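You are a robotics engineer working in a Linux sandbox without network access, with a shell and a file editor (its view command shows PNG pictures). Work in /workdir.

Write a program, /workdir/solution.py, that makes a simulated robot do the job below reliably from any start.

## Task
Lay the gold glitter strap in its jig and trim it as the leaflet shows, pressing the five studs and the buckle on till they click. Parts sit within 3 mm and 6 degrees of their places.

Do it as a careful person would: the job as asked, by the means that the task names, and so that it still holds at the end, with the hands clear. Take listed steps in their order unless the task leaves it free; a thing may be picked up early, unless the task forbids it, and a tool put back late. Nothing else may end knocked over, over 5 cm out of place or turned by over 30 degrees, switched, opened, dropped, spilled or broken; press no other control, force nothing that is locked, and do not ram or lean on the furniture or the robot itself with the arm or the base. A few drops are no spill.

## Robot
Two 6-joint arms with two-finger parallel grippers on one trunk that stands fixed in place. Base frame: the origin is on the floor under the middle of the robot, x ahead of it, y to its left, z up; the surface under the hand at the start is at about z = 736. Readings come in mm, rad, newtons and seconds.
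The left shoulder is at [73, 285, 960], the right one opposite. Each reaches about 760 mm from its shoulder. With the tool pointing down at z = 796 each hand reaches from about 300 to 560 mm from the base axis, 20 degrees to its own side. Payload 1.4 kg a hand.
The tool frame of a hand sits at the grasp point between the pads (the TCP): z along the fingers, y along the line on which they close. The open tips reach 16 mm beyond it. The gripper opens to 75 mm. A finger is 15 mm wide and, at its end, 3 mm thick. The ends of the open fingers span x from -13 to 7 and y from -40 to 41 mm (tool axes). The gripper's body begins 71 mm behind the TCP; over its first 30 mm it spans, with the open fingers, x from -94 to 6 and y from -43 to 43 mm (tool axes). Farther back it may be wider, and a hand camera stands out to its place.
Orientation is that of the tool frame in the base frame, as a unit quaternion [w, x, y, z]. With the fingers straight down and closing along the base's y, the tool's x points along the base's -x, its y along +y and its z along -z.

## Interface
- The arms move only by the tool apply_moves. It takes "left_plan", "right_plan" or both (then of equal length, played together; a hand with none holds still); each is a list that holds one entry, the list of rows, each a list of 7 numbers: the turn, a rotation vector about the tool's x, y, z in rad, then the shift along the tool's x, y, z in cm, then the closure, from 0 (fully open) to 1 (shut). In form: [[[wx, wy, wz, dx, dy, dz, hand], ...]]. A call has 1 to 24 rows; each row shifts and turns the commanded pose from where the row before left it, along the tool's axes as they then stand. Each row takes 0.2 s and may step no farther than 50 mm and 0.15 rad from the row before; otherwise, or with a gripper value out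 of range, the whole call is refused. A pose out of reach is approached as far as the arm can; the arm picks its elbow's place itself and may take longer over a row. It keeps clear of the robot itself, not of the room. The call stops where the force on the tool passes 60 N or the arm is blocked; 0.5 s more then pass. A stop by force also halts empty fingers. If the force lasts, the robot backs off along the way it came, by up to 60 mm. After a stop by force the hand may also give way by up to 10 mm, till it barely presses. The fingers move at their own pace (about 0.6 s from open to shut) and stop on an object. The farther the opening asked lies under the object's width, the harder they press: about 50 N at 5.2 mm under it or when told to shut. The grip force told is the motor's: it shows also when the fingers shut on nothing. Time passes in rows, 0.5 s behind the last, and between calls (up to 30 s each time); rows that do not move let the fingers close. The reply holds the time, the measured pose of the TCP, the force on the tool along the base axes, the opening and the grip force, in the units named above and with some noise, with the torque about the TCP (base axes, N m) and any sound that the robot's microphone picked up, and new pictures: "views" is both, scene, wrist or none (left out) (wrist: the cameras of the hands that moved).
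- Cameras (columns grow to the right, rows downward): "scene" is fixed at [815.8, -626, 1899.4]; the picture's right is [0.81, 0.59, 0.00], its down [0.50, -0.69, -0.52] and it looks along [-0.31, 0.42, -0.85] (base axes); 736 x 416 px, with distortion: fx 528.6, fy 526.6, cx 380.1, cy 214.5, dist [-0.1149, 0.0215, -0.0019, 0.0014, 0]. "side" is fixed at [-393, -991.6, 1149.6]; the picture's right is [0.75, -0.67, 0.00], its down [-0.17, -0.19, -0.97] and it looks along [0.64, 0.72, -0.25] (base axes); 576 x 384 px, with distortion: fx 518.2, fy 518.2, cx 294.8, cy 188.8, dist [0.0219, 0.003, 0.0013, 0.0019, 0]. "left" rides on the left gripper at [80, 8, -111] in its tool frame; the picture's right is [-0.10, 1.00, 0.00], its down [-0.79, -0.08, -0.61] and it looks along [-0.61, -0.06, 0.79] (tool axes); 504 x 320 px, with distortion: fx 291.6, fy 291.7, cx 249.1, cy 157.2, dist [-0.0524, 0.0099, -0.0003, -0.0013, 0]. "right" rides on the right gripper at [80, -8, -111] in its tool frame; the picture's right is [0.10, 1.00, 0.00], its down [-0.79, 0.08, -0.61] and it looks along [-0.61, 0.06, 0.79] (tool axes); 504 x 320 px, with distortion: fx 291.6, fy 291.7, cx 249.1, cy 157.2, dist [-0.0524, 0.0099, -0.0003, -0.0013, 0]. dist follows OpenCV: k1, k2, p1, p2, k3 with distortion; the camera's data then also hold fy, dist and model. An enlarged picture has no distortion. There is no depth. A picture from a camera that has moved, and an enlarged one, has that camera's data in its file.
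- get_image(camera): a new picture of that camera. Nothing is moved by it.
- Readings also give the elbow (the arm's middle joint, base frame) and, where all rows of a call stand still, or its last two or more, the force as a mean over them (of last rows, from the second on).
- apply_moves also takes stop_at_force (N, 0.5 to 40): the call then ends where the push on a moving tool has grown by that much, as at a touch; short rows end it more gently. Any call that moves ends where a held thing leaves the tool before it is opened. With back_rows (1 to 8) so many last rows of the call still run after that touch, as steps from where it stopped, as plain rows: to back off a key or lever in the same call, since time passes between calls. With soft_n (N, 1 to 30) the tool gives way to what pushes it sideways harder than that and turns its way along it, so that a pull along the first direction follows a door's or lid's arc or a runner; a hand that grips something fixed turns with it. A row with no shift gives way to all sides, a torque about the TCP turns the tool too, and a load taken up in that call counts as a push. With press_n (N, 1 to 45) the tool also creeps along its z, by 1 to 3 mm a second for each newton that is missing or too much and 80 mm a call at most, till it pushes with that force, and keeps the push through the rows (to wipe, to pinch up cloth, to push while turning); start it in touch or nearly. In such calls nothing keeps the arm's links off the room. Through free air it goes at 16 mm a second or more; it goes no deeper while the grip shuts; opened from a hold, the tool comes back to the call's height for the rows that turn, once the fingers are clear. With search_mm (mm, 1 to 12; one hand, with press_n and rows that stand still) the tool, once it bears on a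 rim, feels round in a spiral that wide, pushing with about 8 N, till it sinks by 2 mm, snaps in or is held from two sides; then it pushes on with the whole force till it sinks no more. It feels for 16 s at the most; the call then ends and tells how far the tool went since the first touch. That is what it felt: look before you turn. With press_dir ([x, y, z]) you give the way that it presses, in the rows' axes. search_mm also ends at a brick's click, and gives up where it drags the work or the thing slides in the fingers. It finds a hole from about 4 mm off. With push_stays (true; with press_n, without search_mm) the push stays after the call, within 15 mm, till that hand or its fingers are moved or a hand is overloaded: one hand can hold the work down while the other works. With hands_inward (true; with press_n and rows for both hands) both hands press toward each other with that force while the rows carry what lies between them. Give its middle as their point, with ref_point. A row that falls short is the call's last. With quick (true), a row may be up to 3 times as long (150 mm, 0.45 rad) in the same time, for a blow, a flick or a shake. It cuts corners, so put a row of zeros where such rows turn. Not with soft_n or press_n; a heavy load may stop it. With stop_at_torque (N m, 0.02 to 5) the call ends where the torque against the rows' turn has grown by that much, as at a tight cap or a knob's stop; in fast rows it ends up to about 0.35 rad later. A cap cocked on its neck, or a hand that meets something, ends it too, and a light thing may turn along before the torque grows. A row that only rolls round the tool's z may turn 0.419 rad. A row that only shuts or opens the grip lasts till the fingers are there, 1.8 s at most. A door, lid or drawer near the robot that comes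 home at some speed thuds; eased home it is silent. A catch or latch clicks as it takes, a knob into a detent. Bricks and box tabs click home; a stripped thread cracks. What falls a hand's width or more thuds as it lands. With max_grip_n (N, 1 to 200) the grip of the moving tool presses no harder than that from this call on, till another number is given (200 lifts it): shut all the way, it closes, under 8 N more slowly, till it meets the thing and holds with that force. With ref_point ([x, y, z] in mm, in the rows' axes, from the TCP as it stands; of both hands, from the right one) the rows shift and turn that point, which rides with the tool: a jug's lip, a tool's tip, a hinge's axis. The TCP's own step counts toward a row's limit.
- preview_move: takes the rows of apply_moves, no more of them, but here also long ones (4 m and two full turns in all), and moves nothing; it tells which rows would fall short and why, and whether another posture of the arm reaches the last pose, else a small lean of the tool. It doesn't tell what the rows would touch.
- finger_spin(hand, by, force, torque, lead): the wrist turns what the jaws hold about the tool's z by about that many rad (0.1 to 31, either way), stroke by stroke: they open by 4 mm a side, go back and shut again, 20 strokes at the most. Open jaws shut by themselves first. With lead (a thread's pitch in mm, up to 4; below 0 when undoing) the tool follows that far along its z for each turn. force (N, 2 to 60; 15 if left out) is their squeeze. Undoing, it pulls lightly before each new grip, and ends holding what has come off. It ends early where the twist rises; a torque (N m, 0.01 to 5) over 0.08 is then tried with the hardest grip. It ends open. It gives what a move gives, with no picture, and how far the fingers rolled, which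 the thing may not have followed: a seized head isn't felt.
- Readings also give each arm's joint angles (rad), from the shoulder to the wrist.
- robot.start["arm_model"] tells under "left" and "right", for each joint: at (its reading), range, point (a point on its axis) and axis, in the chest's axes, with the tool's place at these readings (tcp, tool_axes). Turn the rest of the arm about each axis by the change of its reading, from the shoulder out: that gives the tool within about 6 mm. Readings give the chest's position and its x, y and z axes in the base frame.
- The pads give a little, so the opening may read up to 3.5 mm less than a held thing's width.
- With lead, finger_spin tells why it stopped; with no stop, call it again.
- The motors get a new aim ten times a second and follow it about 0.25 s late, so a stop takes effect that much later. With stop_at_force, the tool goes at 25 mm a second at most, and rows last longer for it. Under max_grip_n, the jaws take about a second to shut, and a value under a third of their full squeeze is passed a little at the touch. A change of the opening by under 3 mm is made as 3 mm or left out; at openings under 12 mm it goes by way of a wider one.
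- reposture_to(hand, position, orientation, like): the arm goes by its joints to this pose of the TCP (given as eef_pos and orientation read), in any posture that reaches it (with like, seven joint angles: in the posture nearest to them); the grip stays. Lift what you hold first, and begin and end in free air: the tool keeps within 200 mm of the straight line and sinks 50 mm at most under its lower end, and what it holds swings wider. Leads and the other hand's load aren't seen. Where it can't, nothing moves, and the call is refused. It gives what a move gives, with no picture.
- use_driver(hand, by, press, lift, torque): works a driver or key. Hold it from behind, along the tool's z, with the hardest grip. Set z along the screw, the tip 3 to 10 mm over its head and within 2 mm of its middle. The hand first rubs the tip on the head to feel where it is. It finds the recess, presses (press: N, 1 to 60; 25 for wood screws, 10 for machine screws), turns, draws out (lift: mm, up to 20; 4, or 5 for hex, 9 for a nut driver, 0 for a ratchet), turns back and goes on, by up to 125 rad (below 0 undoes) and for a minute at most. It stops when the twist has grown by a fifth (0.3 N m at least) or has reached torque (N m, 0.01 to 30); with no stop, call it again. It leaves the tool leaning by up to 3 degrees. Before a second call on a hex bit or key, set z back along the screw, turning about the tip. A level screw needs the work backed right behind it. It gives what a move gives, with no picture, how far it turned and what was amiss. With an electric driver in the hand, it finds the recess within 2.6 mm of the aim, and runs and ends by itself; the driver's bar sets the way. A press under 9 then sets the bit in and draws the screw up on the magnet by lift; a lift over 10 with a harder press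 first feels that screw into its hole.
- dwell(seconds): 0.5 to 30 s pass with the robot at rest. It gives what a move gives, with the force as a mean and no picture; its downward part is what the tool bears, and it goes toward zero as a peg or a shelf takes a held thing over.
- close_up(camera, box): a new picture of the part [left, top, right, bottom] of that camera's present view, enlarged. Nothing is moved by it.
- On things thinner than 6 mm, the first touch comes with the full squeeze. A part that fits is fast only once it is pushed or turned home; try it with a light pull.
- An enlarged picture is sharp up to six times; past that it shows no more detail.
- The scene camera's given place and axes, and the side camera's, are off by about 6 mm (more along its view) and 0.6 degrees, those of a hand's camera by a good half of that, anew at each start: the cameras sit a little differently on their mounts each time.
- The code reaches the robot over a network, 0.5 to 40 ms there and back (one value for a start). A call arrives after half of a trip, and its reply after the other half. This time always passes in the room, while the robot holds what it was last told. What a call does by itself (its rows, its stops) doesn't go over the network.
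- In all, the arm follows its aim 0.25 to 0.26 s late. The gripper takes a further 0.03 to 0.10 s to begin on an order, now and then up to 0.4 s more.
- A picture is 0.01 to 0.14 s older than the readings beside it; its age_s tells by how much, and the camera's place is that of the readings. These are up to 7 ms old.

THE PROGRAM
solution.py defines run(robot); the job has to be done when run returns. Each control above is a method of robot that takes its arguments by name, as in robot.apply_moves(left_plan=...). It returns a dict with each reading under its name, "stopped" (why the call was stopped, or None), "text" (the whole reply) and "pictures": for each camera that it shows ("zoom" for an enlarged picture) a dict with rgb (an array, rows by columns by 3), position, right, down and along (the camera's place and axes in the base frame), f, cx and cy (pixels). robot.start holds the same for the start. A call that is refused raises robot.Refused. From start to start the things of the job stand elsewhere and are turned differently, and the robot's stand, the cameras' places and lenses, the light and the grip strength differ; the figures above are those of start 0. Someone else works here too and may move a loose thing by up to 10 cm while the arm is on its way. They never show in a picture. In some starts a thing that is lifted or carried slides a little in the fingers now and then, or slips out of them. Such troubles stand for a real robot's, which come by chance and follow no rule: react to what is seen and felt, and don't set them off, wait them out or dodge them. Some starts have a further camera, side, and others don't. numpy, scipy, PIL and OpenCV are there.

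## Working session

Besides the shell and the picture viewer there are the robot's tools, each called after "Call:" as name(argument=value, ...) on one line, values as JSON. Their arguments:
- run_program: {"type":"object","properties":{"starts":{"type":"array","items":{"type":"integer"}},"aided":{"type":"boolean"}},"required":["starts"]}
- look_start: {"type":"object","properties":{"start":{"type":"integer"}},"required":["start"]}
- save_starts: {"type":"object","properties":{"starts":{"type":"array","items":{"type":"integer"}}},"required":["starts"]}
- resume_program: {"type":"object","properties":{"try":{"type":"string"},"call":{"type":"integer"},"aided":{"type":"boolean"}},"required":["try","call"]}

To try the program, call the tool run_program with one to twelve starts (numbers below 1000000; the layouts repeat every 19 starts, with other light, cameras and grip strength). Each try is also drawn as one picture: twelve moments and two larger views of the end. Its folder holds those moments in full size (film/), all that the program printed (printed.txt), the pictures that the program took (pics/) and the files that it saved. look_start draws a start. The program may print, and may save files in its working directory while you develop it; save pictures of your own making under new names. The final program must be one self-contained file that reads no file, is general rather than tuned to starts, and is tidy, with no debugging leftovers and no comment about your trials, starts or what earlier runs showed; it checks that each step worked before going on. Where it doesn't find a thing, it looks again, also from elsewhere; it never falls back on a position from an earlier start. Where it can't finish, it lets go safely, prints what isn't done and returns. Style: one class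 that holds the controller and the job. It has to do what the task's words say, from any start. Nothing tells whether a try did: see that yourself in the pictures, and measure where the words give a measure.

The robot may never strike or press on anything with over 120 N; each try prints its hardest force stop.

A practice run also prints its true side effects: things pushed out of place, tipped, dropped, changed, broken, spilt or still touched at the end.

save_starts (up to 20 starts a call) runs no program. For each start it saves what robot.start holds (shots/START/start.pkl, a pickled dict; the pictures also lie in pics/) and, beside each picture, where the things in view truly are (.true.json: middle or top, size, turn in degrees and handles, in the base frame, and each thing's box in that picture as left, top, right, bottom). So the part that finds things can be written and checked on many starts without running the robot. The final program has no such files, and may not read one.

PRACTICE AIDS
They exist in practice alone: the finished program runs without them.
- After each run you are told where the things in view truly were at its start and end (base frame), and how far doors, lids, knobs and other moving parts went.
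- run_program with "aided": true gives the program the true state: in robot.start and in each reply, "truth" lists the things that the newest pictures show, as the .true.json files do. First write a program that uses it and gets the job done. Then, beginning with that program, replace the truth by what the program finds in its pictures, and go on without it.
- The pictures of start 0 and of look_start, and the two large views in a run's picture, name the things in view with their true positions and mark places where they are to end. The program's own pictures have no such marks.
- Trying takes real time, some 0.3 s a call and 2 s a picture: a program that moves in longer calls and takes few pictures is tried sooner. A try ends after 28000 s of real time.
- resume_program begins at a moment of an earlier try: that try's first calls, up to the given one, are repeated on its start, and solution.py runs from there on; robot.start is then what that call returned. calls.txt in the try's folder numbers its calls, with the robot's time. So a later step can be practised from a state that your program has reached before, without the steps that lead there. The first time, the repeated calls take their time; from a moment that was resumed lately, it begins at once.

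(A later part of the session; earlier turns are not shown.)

Call:
run_program(starts=[0,1,2,3,5,6,7,8], aided=true)

```text
start 0: the program ran to its end; ended at 800 s after 610 calls; force stops 0; side effects: none; picture: runs/025_start0/film.png
truly, at the start (base frame, mm): glitter strap middle [456.0, 164.0, 766.0], turned -51.0 degrees; large petal ring middle [585.0, -230.0, 740.0], turned -120.0 degrees; small petal ring middle [369.0, -210.0, 740.0], turned -180.0 degrees; yellow bead stud middle [402.0, -350.0, 742.0], turned 142.0 degrees; teal jewel stud middle [313.0, -299.0, 742.0], turned 145.0 degrees; teal jewel stud middle [369.0, -416.0, 742.0], turned 88.0 degrees; red jewel stud middle [472.0, -377.0, 742.0], turned -174.0 degrees; red jewel stud middle [583.0, -356.0, 742.0], turned 6.0 degrees; trim buckle middle [418.0, -104.0, 740.0], turned -54.0 degrees
truly, at the end (base frame, mm): glitter strap middle [502.0, -69.0, 773.0], turned -98.0 degrees; large petal ring middle [500.0, -84.0, 768.0], turned -98.0 degrees; small petal ring middle [500.0, -84.0, 777.0], turned -128.0 degrees; yellow bead stud middle [500.0, -84.0, 788.0], turned -48.0 degrees; teal jewel stud middle [494.0, -126.0, 771.0], turned -6.0 degrees; teal jewel stud middle [506.0, -42.0, 771.0], turned -82.0 degrees; red jewel stud middle [490.0, -151.0, 771.0], turned -35.0 degrees; red jewel stud middle [509.0, -17.0, 771.0], turned 83.0 degrees; trim buckle middle [515.0, 23.0, 768.0], turned 82.0 degrees
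Done: the strap lies in its jig with all its trims on.
[0l [0r p2 [1r p4 [2r p1 [3r p3 snap F32 [4r p1 snap F27 [5r p2 snap F27 [6r p3 snap F34 [7r p1 snap F21 [8r [8l p2 snap F12 BACK | real 635 cpu 50

start 1: the program ran to its end; ended at 851 s after 633 calls; force stops 0; side effects: none; picture: runs/025_start1/film.png
truly, at the start (base frame, mm): glitter strap middle [439.0, 233.0, 768.0], turned 64.0 degrees; large petal ring middle [599.0, 191.0, 752.0], turned 150.0 degrees; small petal ring middle [546.0, 14.0, 752.0], turned 59.0 degrees; yellow bead stud middle [397.0, 51.0, 755.0], turned 139.0 degrees; teal jewel stud middle [307.0, -104.0, 755.0], turned 139.0 degrees; teal jewel stud middle [601.0, -16.0, 755.0], turned 151.0 degrees; red jewel stud middle [426.0, -132.0, 755.0], turned 47.0 degrees; red jewel stud middle [626.0, 90.0, 755.0], turned 167.0 degrees; trim buckle middle [399.0, -58.0, 752.0], turned 13.0 degrees
truly, at the end (base frame, mm): glitter strap middle [520.0, 206.0, 785.0], turned -100.0 degrees; large petal ring middle [518.0, 190.0, 780.0], turned -99.0 degrees; small petal ring middle [518.0, 191.0, 788.0], turned 171.0 degrees; yellow bead stud middle [518.0, 191.0, 799.0], turned 160.0 degrees; teal jewel stud middle [511.0, 151.0, 782.0], turned -21.0 degrees; teal jewel stud middle [525.0, 232.0, 782.0], turned -169.0 degrees; red jewel stud middle [506.0, 126.0, 782.0], turned -73.0 degrees; red jewel stud middle [529.0, 256.0, 782.0], turned -161.0 degrees; trim buckle middle [536.0, 295.0, 780.0], turned 80.0 degrees
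Done: the strap lies in its jig with all its trims on.
[0l p1 [1l p1 [2l [2l p1 [3l p1 snap F9 [4r [4l snap p1 F4 FIND [5l snap p1 F4 [6l [6l snap p1 F5 [7r [7l snap p2 F5 [8l p1 snap F28 BACK | real 627 cpu 52

start 2: the program ran to its end; ended at 924 s after 674 calls; force stops 0; side effects: none; picture: runs/025_start2/film.png
truly, at the start (base frame, mm): glitter strap middle [412.0, 291.0, 768.0], turned 168.0 degrees; large petal ring middle [398.0, 100.0, 750.0], turned -150.0 degrees; small petal ring middle [469.0, -270.0, 750.0], turned -167.0 degrees; yellow bead stud middle [659.0, -161.0, 753.0], turned 168.0 degrees; teal jewel stud middle [329.0, 37.0, 753.0], turned -37.0 degrees; teal jewel stud middle [566.0, -164.0, 753.0], turned 95.0 degrees; red jewel stud middle [367.0, -110.0, 753.0], turned 21.0 degrees; red jewel stud middle [318.0, -25.0, 753.0], turned 158.0 degrees; trim buckle middle [480.0, -144.0, 750.0], turned -70.0 degrees; strap leaflet middle [710.0, 194.0, 873.0], turned -92.0 degrees
truly, at the end (base frame, mm): glitter strap middle [499.0, 88.0, 782.0], turned -93.0 degrees; large petal ring middle [498.0, 74.0, 777.0], turned -92.0 degrees; small petal ring middle [499.0, 74.0, 785.0], turned -125.0 degrees; yellow bead stud middle [498.0, 74.0, 795.0], turned 167.0 degrees; teal jewel stud middle [497.0, 34.0, 779.0], turned -176.0 degrees; teal jewel stud middle [500.0, 113.0, 779.0], turned -55.0 degrees; red jewel stud middle [496.0, 11.0, 779.0], turned -98.0 degrees; red jewel stud middle [501.0, 137.0, 779.0], turned -153.0 degrees; trim buckle middle [503.0, 174.0, 777.0], turned 87.0 degrees
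Done: the strap lies in its jig with all its trims on.
[0l p1 [1l p1 [2r [2l p1 [3r [3l p2 snap F35 [4r [4l p2 snap F34 [5l p1 snap F37 [6l p1 snap F29 [7l p1 snap F34 [8r [8l p1 snap F33 BACK | real 694 cpu 53

start 3: the program ran to its end; ended at 742 s after 595 calls; force stops 0; side effects: none; picture: runs/025_start3/film.png
truly, at the start (base frame, mm): glitter strap middle [460.0, 139.0, 769.0], turned 65.0 degrees; large petal ring middle [389.0, -112.0, 748.0], turned -125.0 degrees; small petal ring middle [561.0, -252.0, 748.0], turned -132.0 degrees; yellow bead stud middle [331.0, -64.0, 751.0], turned -168.0 degrees; teal jewel stud middle [543.0, -143.0, 751.0], turned -68.0 degrees; teal jewel stud middle [369.0, -471.0, 751.0], turned -167.0 degrees; red jewel stud middle [514.0, -482.0, 751.0], turned -16.0 degrees; red jewel stud middle [486.0, -444.0, 751.0], turned 34.0 degrees; trim buckle middle [536.0, -368.0, 748.0], turned -62.0 degrees
truly, at the end (base frame, mm): glitter strap middle [485.0, -132.0, 778.0], turned -96.0 degrees; large petal ring middle [483.0, -145.0, 774.0], turned -154.0 degrees; small petal ring middle [484.0, -145.0, 781.0], turned 53.0 degrees; yellow bead stud middle [484.0, -145.0, 792.0], turned 171.0 degrees; teal jewel stud middle [480.0, -183.0, 776.0], turned -43.0 degrees; teal jewel stud middle [488.0, -107.0, 776.0], turned 46.0 degrees; red jewel stud middle [490.0, -85.0, 776.0], turned -134.0 degrees; red jewel stud middle [478.0, -205.0, 776.0], turned -139.0 degrees; trim buckle middle [493.0, -49.0, 774.0], turned 84.0 degrees
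Done: the strap lies in its jig with all its trims on.
[0l [0r p1 [1r p3 [2r p2 [3r p1 snap F29 [4r p5 snap F29 [5r [5r p3 F23 snap TOP29 BAD5 [6r p1 snap F29 [7r p1 snap F23 [8r p1 snap F10 BACK | real 594 cpu 51

start 5: the program ran to its end; ended at 2015 s after 1721 calls; force stops 0; side effects: none; picture: runs/025_start5/film.png
truly, at the start (base frame, mm): glitter strap middle [349.0, -102.0, 760.0], turned 82.0 degrees; large petal ring middle [399.0, -233.0, 746.0], turned 62.0 degrees; small petal ring middle [424.0, -78.0, 746.0], turned -60.0 degrees; yellow bead stud middle [372.0, -156.0, 748.0], turned 131.0 degrees; teal jewel stud middle [383.0, -121.0, 748.0], turned 57.0 degrees; teal jewel stud middle [479.0, -230.0, 748.0], turned -142.0 degrees; red jewel stud middle [524.0, -460.0, 748.0], turned -58.0 degrees; red jewel stud middle [555.0, -227.0, 748.0], turned -122.0 degrees; trim buckle middle [398.0, -16.0, 746.0], turned -14.0 degrees
truly, at the end (base frame, mm): glitter strap middle [504.0, -67.0, 778.0], turned -86.0 degrees; large petal ring middle [505.0, -82.0, 774.0], turned -146.0 degrees; small petal ring middle [505.0, -81.0, 782.0], turned 126.0 degrees; yellow bead stud middle [505.0, -82.0, 793.0], turned -76.0 degrees; teal jewel stud middle [508.0, -123.0, 776.0], turned 35.0 degrees; teal jewel stud middle [502.0, -41.0, 776.0], turned -120.0 degrees; red jewel stud middle [500.0, -16.0, 777.0], turned 104.0 degrees; red jewel stud middle [555.0, -227.0, 748.0], turned -122.0 degrees; trim buckle middle [398.0, -16.0, 746.0], turned -14.0 degrees
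Trouble with the yellow stud: the arm can't follow its path
Stopped: the strap can't be set. Not done: strap, first red stud, second red stud, buckle
[0r p1 [1r p1 [2r p1 [3r p3 snap F39 BACK [4r p1 snap F34 [5r p4 snap F39 [6r p1 F36 TOP26 BAD6 TOP21 BAD6 TOP29 BAD6 TOP27 BAD6 TOP28 BAD6 TOP27 BAD6 TOP27 BAD6 TOP21 BAD6 TOP20 BAD6 TOP28 BAD6 TOP27 BAD6 TOP27 BAD6 TOP27 BAD6 TOP27 BAD6 TOP28 BAD6 TOP28 BAD6 TOP27 BAD6 TOP27 BAD6 TOP26 BAD6 TOP26 BAD6 TOP27 BAD6 TOP27 BAD6 TOP28 BAD6 TOP27 BAD6 TOP28 BAD6 TOP27 BAD6 TOP28 BAD6 TOP28 BAD6 TOP27 BAD6 TOP27 BAD6 TOP28 BAD6 TOP28 BAD6 TOP26 BAD6 TOP28 BAD6 TOP28 BAD6 TOP26 BAD6 TOP27 BAD6 TOP26 BAD6 TOP27 BAD6 TOP27 BAD6 TOP27 BAD6 TOP28 BAD6 TOP27 BAD6 TOP27 BAD6 TOP28 BAD6 TOP26 BAD6 TOP26 BAD6 TOP26 BAD6 TOP27 BAD6 TOP28 BAD6 TOP27 BAD6 TOP27 BAD6 BACK | real 1442 cpu 85

start 6: the program ran to its end; ended at 798 s after 602 calls; force stops 0; side effects: none; picture: runs/025_start6/film.png
truly, at the start (base frame, mm): glitter strap middle [568.0, 204.0, 753.0], turned 71.0 degrees; large petal ring middle [581.0, -10.0, 741.0], turned -144.0 degrees; small petal ring middle [349.0, -292.0, 741.0], turned -11.0 degrees; yellow bead stud middle [482.0, -359.0, 743.0], turned -4.0 degrees; teal jewel stud middle [540.0, -129.0, 743.0], turned -122.0 degrees; teal jewel stud middle [353.0, 25.0, 743.0], turned -81.0 degrees; red jewel stud middle [313.0, -367.0, 743.0], turned -27.0 degrees; red jewel stud middle [550.0, -258.0, 743.0], turned -102.0 degrees; trim buckle middle [556.0, -199.0, 741.0], turned -165.0 degrees; strap leaflet middle [708.0, -194.0, 869.0], turned -101.0 degrees
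truly, at the end (base frame, mm): glitter strap middle [475.0, -108.0, 772.0], turned -100.0 degrees; large petal ring middle [473.0, -122.0, 768.0], turned -159.0 degrees; small petal ring middle [473.0, -122.0, 776.0], turned -130.0 degrees; yellow bead stud middle [473.0, -122.0, 786.0], turned -23.0 degrees; teal jewel stud middle [466.0, -162.0, 770.0], turned -122.0 degrees; teal jewel stud middle [480.0, -83.0, 770.0], turned -100.0 degrees; red jewel stud middle [462.0, -185.0, 770.0], turned -166.0 degrees; red jewel stud middle [484.0, -59.0, 770.0], turned -99.0 degrees; trim buckle middle [490.0, -22.0, 768.0], turned 80.0 degrees
Trouble with the strap: something keeps the hand from its place
Done: the strap lies in its jig with all its trims on.
[0l [0r BACK [0r p1 [1r [1r p1 [2r p3 [3r p1 snap F10 [4r snap p2 F4 [5r snap p4 F4 [6r snap p3 F5 [7r p2 snap F12 [8r p2 snap F21 BACK | real 599 cpu 52

start 7: the program ran to its end; ended at 975 s after 704 calls; force stops 0; side effects: none; picture: runs/025_start7/film.png
truly, at the start (base frame, mm): glitter strap middle [452.0, 229.0, 752.0], turned -15.0 degrees; large petal ring middle [538.0, -11.0, 743.0], turned 109.0 degrees; small petal ring middle [322.0, -171.0, 743.0], turned -24.0 degrees; yellow bead stud middle [293.0, -107.0, 745.0], turned 155.0 degrees; teal jewel stud middle [365.0, -33.0, 745.0], turned 67.0 degrees; teal jewel stud middle [398.0, 59.0, 745.0], turned -58.0 degrees; red jewel stud middle [317.0, -308.0, 745.0], turned 34.0 degrees; red jewel stud middle [303.0, 49.0, 745.0], turned -58.0 degrees; trim buckle middle [399.0, -259.0, 743.0], turned -11.0 degrees
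truly, at the end (base frame, mm): glitter strap middle [459.0, 44.0, 773.0], turned -95.0 degrees; large petal ring middle [457.0, 31.0, 769.0], turned 146.0 degrees; small petal ring middle [457.0, 31.0, 776.0], turned 173.0 degrees; yellow bead stud middle [458.0, 31.0, 786.0], turned -22.0 degrees; teal jewel stud middle [461.0, 69.0, 771.0], turned -123.0 degrees; teal jewel stud middle [454.0, -7.0, 771.0], turned 63.0 degrees; red jewel stud middle [463.0, 91.0, 771.0], turned -3.0 degrees; red jewel stud middle [452.0, -30.0, 771.0], turned 80.0 degrees; trim buckle middle [466.0, 127.0, 769.0], turned 85.0 degrees
Done: the strap lies in its jig with all its trims on.
[0l p1 [1r p1 [2r p1 [3l slid p5 F23 snap TOP21 BAD3 [4l FIND [4l p1 snap F21 [5r p10 F21 snap TOP35 BAD5 [6r [6l p1 snap F29 [7r p2 snap F29 [8r [8l p4 snap F22 BACK | real 780 cpu 55

start 8: the program ran to its end; ended at 736 s after 535 calls; force stops 0; side effects: none; picture: runs/025_start8/film.png
truly, at the start (base frame, mm): glitter strap middle [390.0, 173.0, 768.0], turned -60.0 degrees; large petal ring middle [229.0, -218.0, 752.0], turned -103.0 degrees; small petal ring middle [233.0, -139.0, 752.0], turned 78.0 degrees; yellow bead stud middle [250.0, -51.0, 754.0], turned -96.0 degrees; teal jewel stud middle [257.0, -354.0, 754.0], turned 145.0 degrees; teal jewel stud middle [410.0, -139.0, 754.0], turned -151.0 degrees; red jewel stud middle [284.0, -223.0, 754.0], turned -122.0 degrees; red jewel stud middle [427.0, -97.0, 754.0], turned 15.0 degrees; trim buckle middle [341.0, -239.0, 752.0], turned -79.0 degrees; strap leaflet middle [614.0, -28.0, 887.0], turned -99.0 degrees
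truly, at the end (base frame, mm): glitter strap middle [360.0, -24.0, 783.0], turned -96.0 degrees; large petal ring middle [358.0, -39.0, 778.0], turned 144.0 degrees; small petal ring middle [358.0, -39.0, 786.0], turned -67.0 degrees; yellow bead stud middle [358.0, -38.0, 797.0], turned -105.0 degrees; teal jewel stud middle [362.0, 1.0, 781.0], turned -54.0 degrees; teal jewel stud middle [354.0, -78.0, 781.0], turned -108.0 degrees; red jewel stud middle [365.0, 25.0, 781.0], turned -112.0 degrees; red jewel stud middle [351.0, -101.0, 781.0], turned 66.0 degrees; trim buckle middle [369.0, 62.0, 779.0], turned -96.0 degrees
Done: the strap lies in its jig with all its trims on.
[0l p1 [1r p3 [2r p1 [3l p1 snap F28 [4r p1 snap F32 FIND [5r p1 snap F26 [6r p1 snap F28 FIND [7r p1 snap F31 [8r p1 snap F20 BACK | real 541 cpu 53
```

```bash
cd /workdir && wc -l src/*.py dev/*.py && ls runs | tail -20
```

```text
    91 src/a_head.py
   173 src/b_shapes.py
   170 src/c_vision.py
    93 src/d_find.py
    46 src/e_arm.py
    61 src/f_kinds.py
   406 src/g_job.py
   398 src/h_job.py
    35 dev/base1.py
    30 dev/base2.py
     8 dev/calls.py
    17 dev/cam.py
    26 dev/e1.py
    30 dev/e2.py
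    21 dev/e3.py
    30 dev/e4.py
    19 dev/e5.py
    11 dev/e6.py
    15 dev/ed.py
    27 dev/exp.py
    80 dev/geo.py
    32 dev/geo2.py
    43 dev/geo3.py
    75 dev/hooks.py
    28 dev/kin.py
    21 dev/leads.py
    10 dev/lib.py
    16 dev/mosaic.py
    21 dev/plans.py
    14 dev/presses.py
    40 dev/replay.py
    13 dev/sheet.py
    16 dev/state.py
    11 dev/sync.py
    10 dev/t1.py
     7 dev/t10.py
    23 dev/t11.py
    33 dev/t12.py
     7 dev/t13.py
    22 dev/t14.py
    18 dev/t15.py
    30 dev/t16.py
    17 dev/t17.py
    10 dev/t18.py
    11 dev/t19.py
    16 dev/t2.py
     6 dev/t20.py
    11 dev/t21.py
    24 dev/t22.py
    20 dev/t23.py
    10 dev/t24.py
     6 dev/t25.py
     8 dev/t26.py
     6 dev/t3.py
    15 dev/t4.py
    16 dev/t5.py
    39 dev/t6.py
    15 dev/t7.py
    22 dev/t8.py
    27 dev/t9.py
    16 dev/truth.py
     4 dev/util.py
    28 dev/worlds.py
    28 dev/wrap.py
  2632 total
016_start11
017_start11
018_start11
019_start11
020_start11
021_start11
022_start11
023_start11
023_start13
023_start4
023_start8
024_start8
025_start0
025_start1
025_start2
025_start3
025_start5
025_start6
025_start7
025_start8
```

```bash
cd /workdir && cat src/a_head.py src/e_arm.py src/f_kinds.py
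```

```text
"""Lay the glitter strap in its jig and trim it as the leaflet shows.

Lengths are in mm, angles in rad, forces in N. A pose is a 4 x 4 matrix in the base frame.
"""
import re
from contextlib import suppress
from itertools import islice, product
from types import SimpleNamespace as Record

import cv2
import numpy as np
from numpy.linalg import inv, norm
from scipy import ndimage
from scipy.optimize import least_squares
from scipy.spatial import ConvexHull
from scipy.spatial.transform import Rotation

DEG = np.pi / 180
UP = np.array([0.0, 0.0, 1.0])
GOOD_FIT = 0.22                                  # share of a shape's outline that has to lie on edges
PLAN_PIXEL = 0.7                                 # size of a pixel in a plan of the table

# The work at its nominal size; one measured factor scales all of it.
BED = 22.0                                       # top of the jig's bed
STRAP_TOP, SHORT_TOP, TALL_TOP = 4.0, 11.0, 27.5  # top of the strap, its short posts, its tall post
POSTS = np.array([(14, 0), (-26, 0), (54, 0), (-50, 0), (78, 0), (-88, -11), (-88, 11)], float)

# The robot. Joints: swing, shoulder, elbow, wrist pitch, wrist sway, roll.
JOINT_LOW = np.array([-1.6, -1.4, 0.5, -1.4, -1.0, -1.98])
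JOINT_HIGH = np.array([1.6, 1.8, 2.85, 1.48, 1.0, 1.98])
JOINT_EASE = np.array([0.1, 0.1, 0.5, 0.15, 0.6, 0.2])  # nearer than this to a limit, a joint works worse
JOINT_STIFFNESS = np.array([80e3, 80e3, 80e3, 10e3, 10e3, 10e3])  # N mm per rad
UPPER_ARM, FOREARM, FOREARM_RISE = 264.0, np.hypot(245, 60), np.arctan2(60, 245)
WRIST_DROP, WRIST_IN_TOOL = 74.0, np.array([-44.0, 0.0, -166.3])
FINGERS_DOWN = np.diag([-1.0, 1.0, -1.0])
FINGER_FRONT = 7.0
OPEN = 75.0
BETWEEN_TIPS = np.array([0.0, 0.0, 10.0])
TUCKED = np.array([(0, 0.3, 1.6, 1.0, 0, 0), (0, -0.15, 2.1, 1.2, 0, 0)])  # the arm drawn up, and drawn in
LIFT_LEAD = np.array([0, -0.017, -0.009, 0.007, 0, 0])  # what the joints' friction takes from a lift
BODY = [((-100, 170), (-455, 455), (790, 885)), ((0, 125), (255, 345), (885, 1030)),
        ((0, 125), (-345, -255), (885, 1030))]   # the robot's plate and the feet of its arms
LIFT = 45.0                                      # height from which the hand comes down on a thing
TABLE = 739.0                                    # rough height of the table, till it is measured
TABLE_TOP = (-460, -220), (420, 300)             # the part of it that is searched, in the jig's frame
FINGER = ((16, -8, 2.8), (-5, -23, 6.5), (-58, -94, 31), (-72, -94, 31))  # z, back, thickness


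# ---------------------------------------------------------------- poses

def pose(place=(0, 0, 0), turn=(0, 0, 0)):
    """The pose with this place and rotation vector."""
    out = np.eye(4)
    out[:3, :3] = cv2.Rodrigues(np.array(turn, float))[0]
    out[:3, 3] = place
    return out


def apply(frame, points):
    return np.asarray(points, float) @ frame[:3, :3].T + frame[:3, 3]


def nudged(frame, twist):
    """The pose shifted by twist[:3] and turned about its own place by twist[3:]."""
    out = pose(frame[:3, 3] + twist[:3], twist[3:6])
    out[:3, :3] = out[:3, :3] @ frame[:3, :3]
    return out


def twist_between(first, second):
    """The twist that nudges the first pose into the second."""
    turn = Rotation.from_matrix(second[:3, :3] @ first[:3, :3].T).as_rotvec()
    return np.r_[second[:3, 3] - first[:3, 3], turn]


def raised(frame, height):
    return pose(height * UP) @ frame


def heading(frame):
    return np.arctan2(frame[1, 0], frame[0, 0])


def lean(frame):
    return np.arccos(np.clip(frame[2, 2], -1, 1))


def unit(vectors):
    return vectors / np.maximum(norm(vectors, axis=-1, keepdims=True), 1e-12)


# ---------------------------------------------------------------- the arms

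def arm_chain(side, joints):
    """Shoulder, elbow and wrist pitch joint, and the tool's pose, at these joint angles."""
    swing, shoulder, elbow, pitch, sway, roll = joints
    frame, places = pose((60, side * 300, 960), swing * UP) @ pose((20, 0, 0), (0, shoulder, 0)), []
    for step in (pose((0, 0, UPPER_ARM), (0, elbow - FOREARM_RISE, 0)),
                 pose((0, 0, FOREARM), (0, pitch + FOREARM_RISE - np.pi, 0)),
                 pose((0, 0, -WRIST_DROP), (sway, 0, 0)) @ pose(turn=roll * UP)):
        places.append(frame[:3, 3])
        frame = frame @ step
    frame[:3, :3] = frame[:3, :3] @ FINGERS_DOWN
    return np.array(places), frame @ pose(-WRIST_IN_TOOL)


def tool_at(side, joints):
    return arm_chain(side, joints)[1]


def joints_at(side, tools):
    """The joint angles for one tool pose or many; out of reach, the elbow is straight."""
    wrist = tools[..., :3, :3] @ WRIST_IN_TOOL + tools[..., :3, 3] - (60, side * 300, 960)
    swing = np.arctan2(wrist[..., 1], wrist[..., 0])
    turn = Rotation.from_rotvec(-swing[..., None] * UP) * Rotation.from_matrix(tools[..., :3, :3] @ FINGERS_DOWN)
    dip, sway, roll = turn.as_euler("YXZ").T
    out = np.hypot(wrist[..., 0], wrist[..., 1]) - 20 + WRIST_DROP * np.sin(dip)
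    up = wrist[..., 2] + WRIST_DROP * np.cos(dip)
    bend = np.arccos(np.clip((out ** 2 + up ** 2 - UPPER_ARM ** 2 - FOREARM ** 2) / (2 * UPPER_ARM * FOREARM), -1, 1))
    shoulder = np.arctan2(out, up) - np.arctan2(FOREARM * np.sin(bend), UPPER_ARM + FOREARM * np.cos(bend))
    elbow = bend + FOREARM_RISE
    return np.stack([swing, shoulder, elbow, dip + np.pi - shoulder - elbow, sway, roll], -1)


def jacobian(side, joints):
    """The tool's twist for a unit turn of each joint, as columns."""
    here = tool_at(side, joints)
    return np.array([twist_between(here, tool_at(side, joints + step)) for step in 1e-4 * np.eye(6)]).T * 1e4


def hand_pose(place, yaw, tilt=0.0):
    """Fingers down and closing across the heading yaw, their tips swung out along it by tilt."""
    out = pose(place, yaw * UP) @ pose(turn=(0, -tilt, 0))
    out[:3, :3] = out[:3, :3] @ FINGERS_DOWN
    return out


# ---------------------------------------------------------------- the kinds of parts

def make_kind(shape, radius, symmetry, widths, tint, skin, grip_at=(0, 0, 2.3)):
    """A kind of part. widths: its width between the jaws for each yaw of the hand, in degrees."""
    return Record(shape=shape, radius=radius, symmetry=symmetry, widths=widths, tint=np.array(tint),
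                  skin=skin, grip_at=np.array(grip_at, float), round=symmetry > 6, height=shape.points[:, 2].max())


def make_parts():
    """The parts in the leaflet's order, with their seats and how far they slide down into them."""
    def ring(radius, tint):
        return make_kind(ring_shape(radius), radius, 6, {0: 1.84 * radius}, tint, circle(0.6 * radius, 8))

    def stud(head, tint):
        return make_kind(stud_shape(head), 7.5, 36, {0: 15}, tint, circle(4.5, 11.5))

    jewel = [(7, 8), (6.47, 10.45), (3.94, 13)]
    bead = [(7.2 * np.cos(angle), 8 + 5 * np.sin(angle)) for angle in np.linspace(0, 1.4, 6)]
    strap = make_kind(strap_shape(), 115, 1, dict.fromkeys(range(0, 360, 10), 5),
                      [(-0.8, 0.7), (0.02, 0.4), (0.05, 2)], None, (*POSTS[0], 10))
    white = ring(23, [(0.05, 2), (-0.06, 0.18), (-0.32, -0.02)])
    pink = ring(16, [(-0.15, 2), (0.17, 0.65), (-0.55, -0.08)])
    yellow = stud(bead, [(-0.5, 2), (-0.02, 0.3), (0.3, 3)])
    teal = stud(jewel, [(-0.9, 0.4), (-3, -0.25), (-0.4, 0.15)])
    red = stud(jewel, [(-1.1, -0.08), (0.55, 3), (-0.6, 0.1)])
    buckle = make_kind(buckle_shape(), 26, 2, {0: 46, 90: 34}, [(-0.4, 2), (-0.06, 0.2), (-0.32, -0.02)],
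                       np.array(list(product((-14.5, 14.5), range(-15, 16, 5), [8]))))
    steps = [("strap", strap, (0.3, 0, BED), 0, 5.5, 100),
             ("large white ring", white, (*POSTS[0], STRAP_TOP), 0, 23, 0),
             ("small pink ring", pink, (*POSTS[0], STRAP_TOP + 8), 30, 15, 0),
             ("yellow stud", yellow, (*POSTS[0], STRAP_TOP + 16), 0, 7.4, 0),
             ("first teal stud", teal, (*POSTS[1], STRAP_TOP), 0, 7, 0),
             ("second teal stud", teal, (*POSTS[2], STRAP_TOP), 0, 7, 0),
             ("first red stud", red, (*POSTS[3], STRAP_TOP), 0, 7, 0),
             ("second red stud", red, (*POSTS[4], STRAP_TOP), 0, 7, 0),
             ("buckle", buckle, (*POSTS[5:].mean(0), STRAP_TOP), 0, 7, 11)]
    return [Record(step=step, name=name, kind=kind, place=np.array(place, float), yaw=yaw * DEG, slide=slide,
                   span=span, clicks=step > 2, frame=np.eye(4), halt=None, halts=0, turns=0, troubles=0,
                   lost=True, seated=False, clicked=False, checked=False)
            for step, (name, kind, place, yaw, slide, span) in enumerate(steps)]


def grips_on(kind, scale):
    """The ways to hold a part: the tool's poses in the part's frame, one for each turn that looks alike."""
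    tools, widths, costs = [], [], []
    for (yaw, width), tilt, shift in product(kind.widths.items(), (0, -10, -20, 10, 20, 30, 40),
                                             (0, -4, 4) if kind.round else (0,)):
        on_pad = np.array([-0.5 + 0.12 * tilt + shift, 0, 16])
        lowest = np.array([FINGER_FRONT if tilt > 0 else FINGER[0][1], 0, 16])
        tool = hand_pose((0, 0, 0), 0, tilt * DEG)
        tool[:3, 3] = -apply(tool, on_pad)[0], 0, -apply(tool, lowest)[2]
        tools.append(pose(scale * kind.grip_at, yaw * DEG * UP) @ like_turns(kind) @ tool)
        widths.append(scale * width)
        costs.append(abs(shift) / 4)
    return Record(tools=np.array(tools), widths=np.array(widths), costs=np.array(costs))


def like_turns(kind):
    return np.array(level_poses([(0, 0, 0)], np.arange(kind.symmetry) * 360 / kind.symmetry))
```

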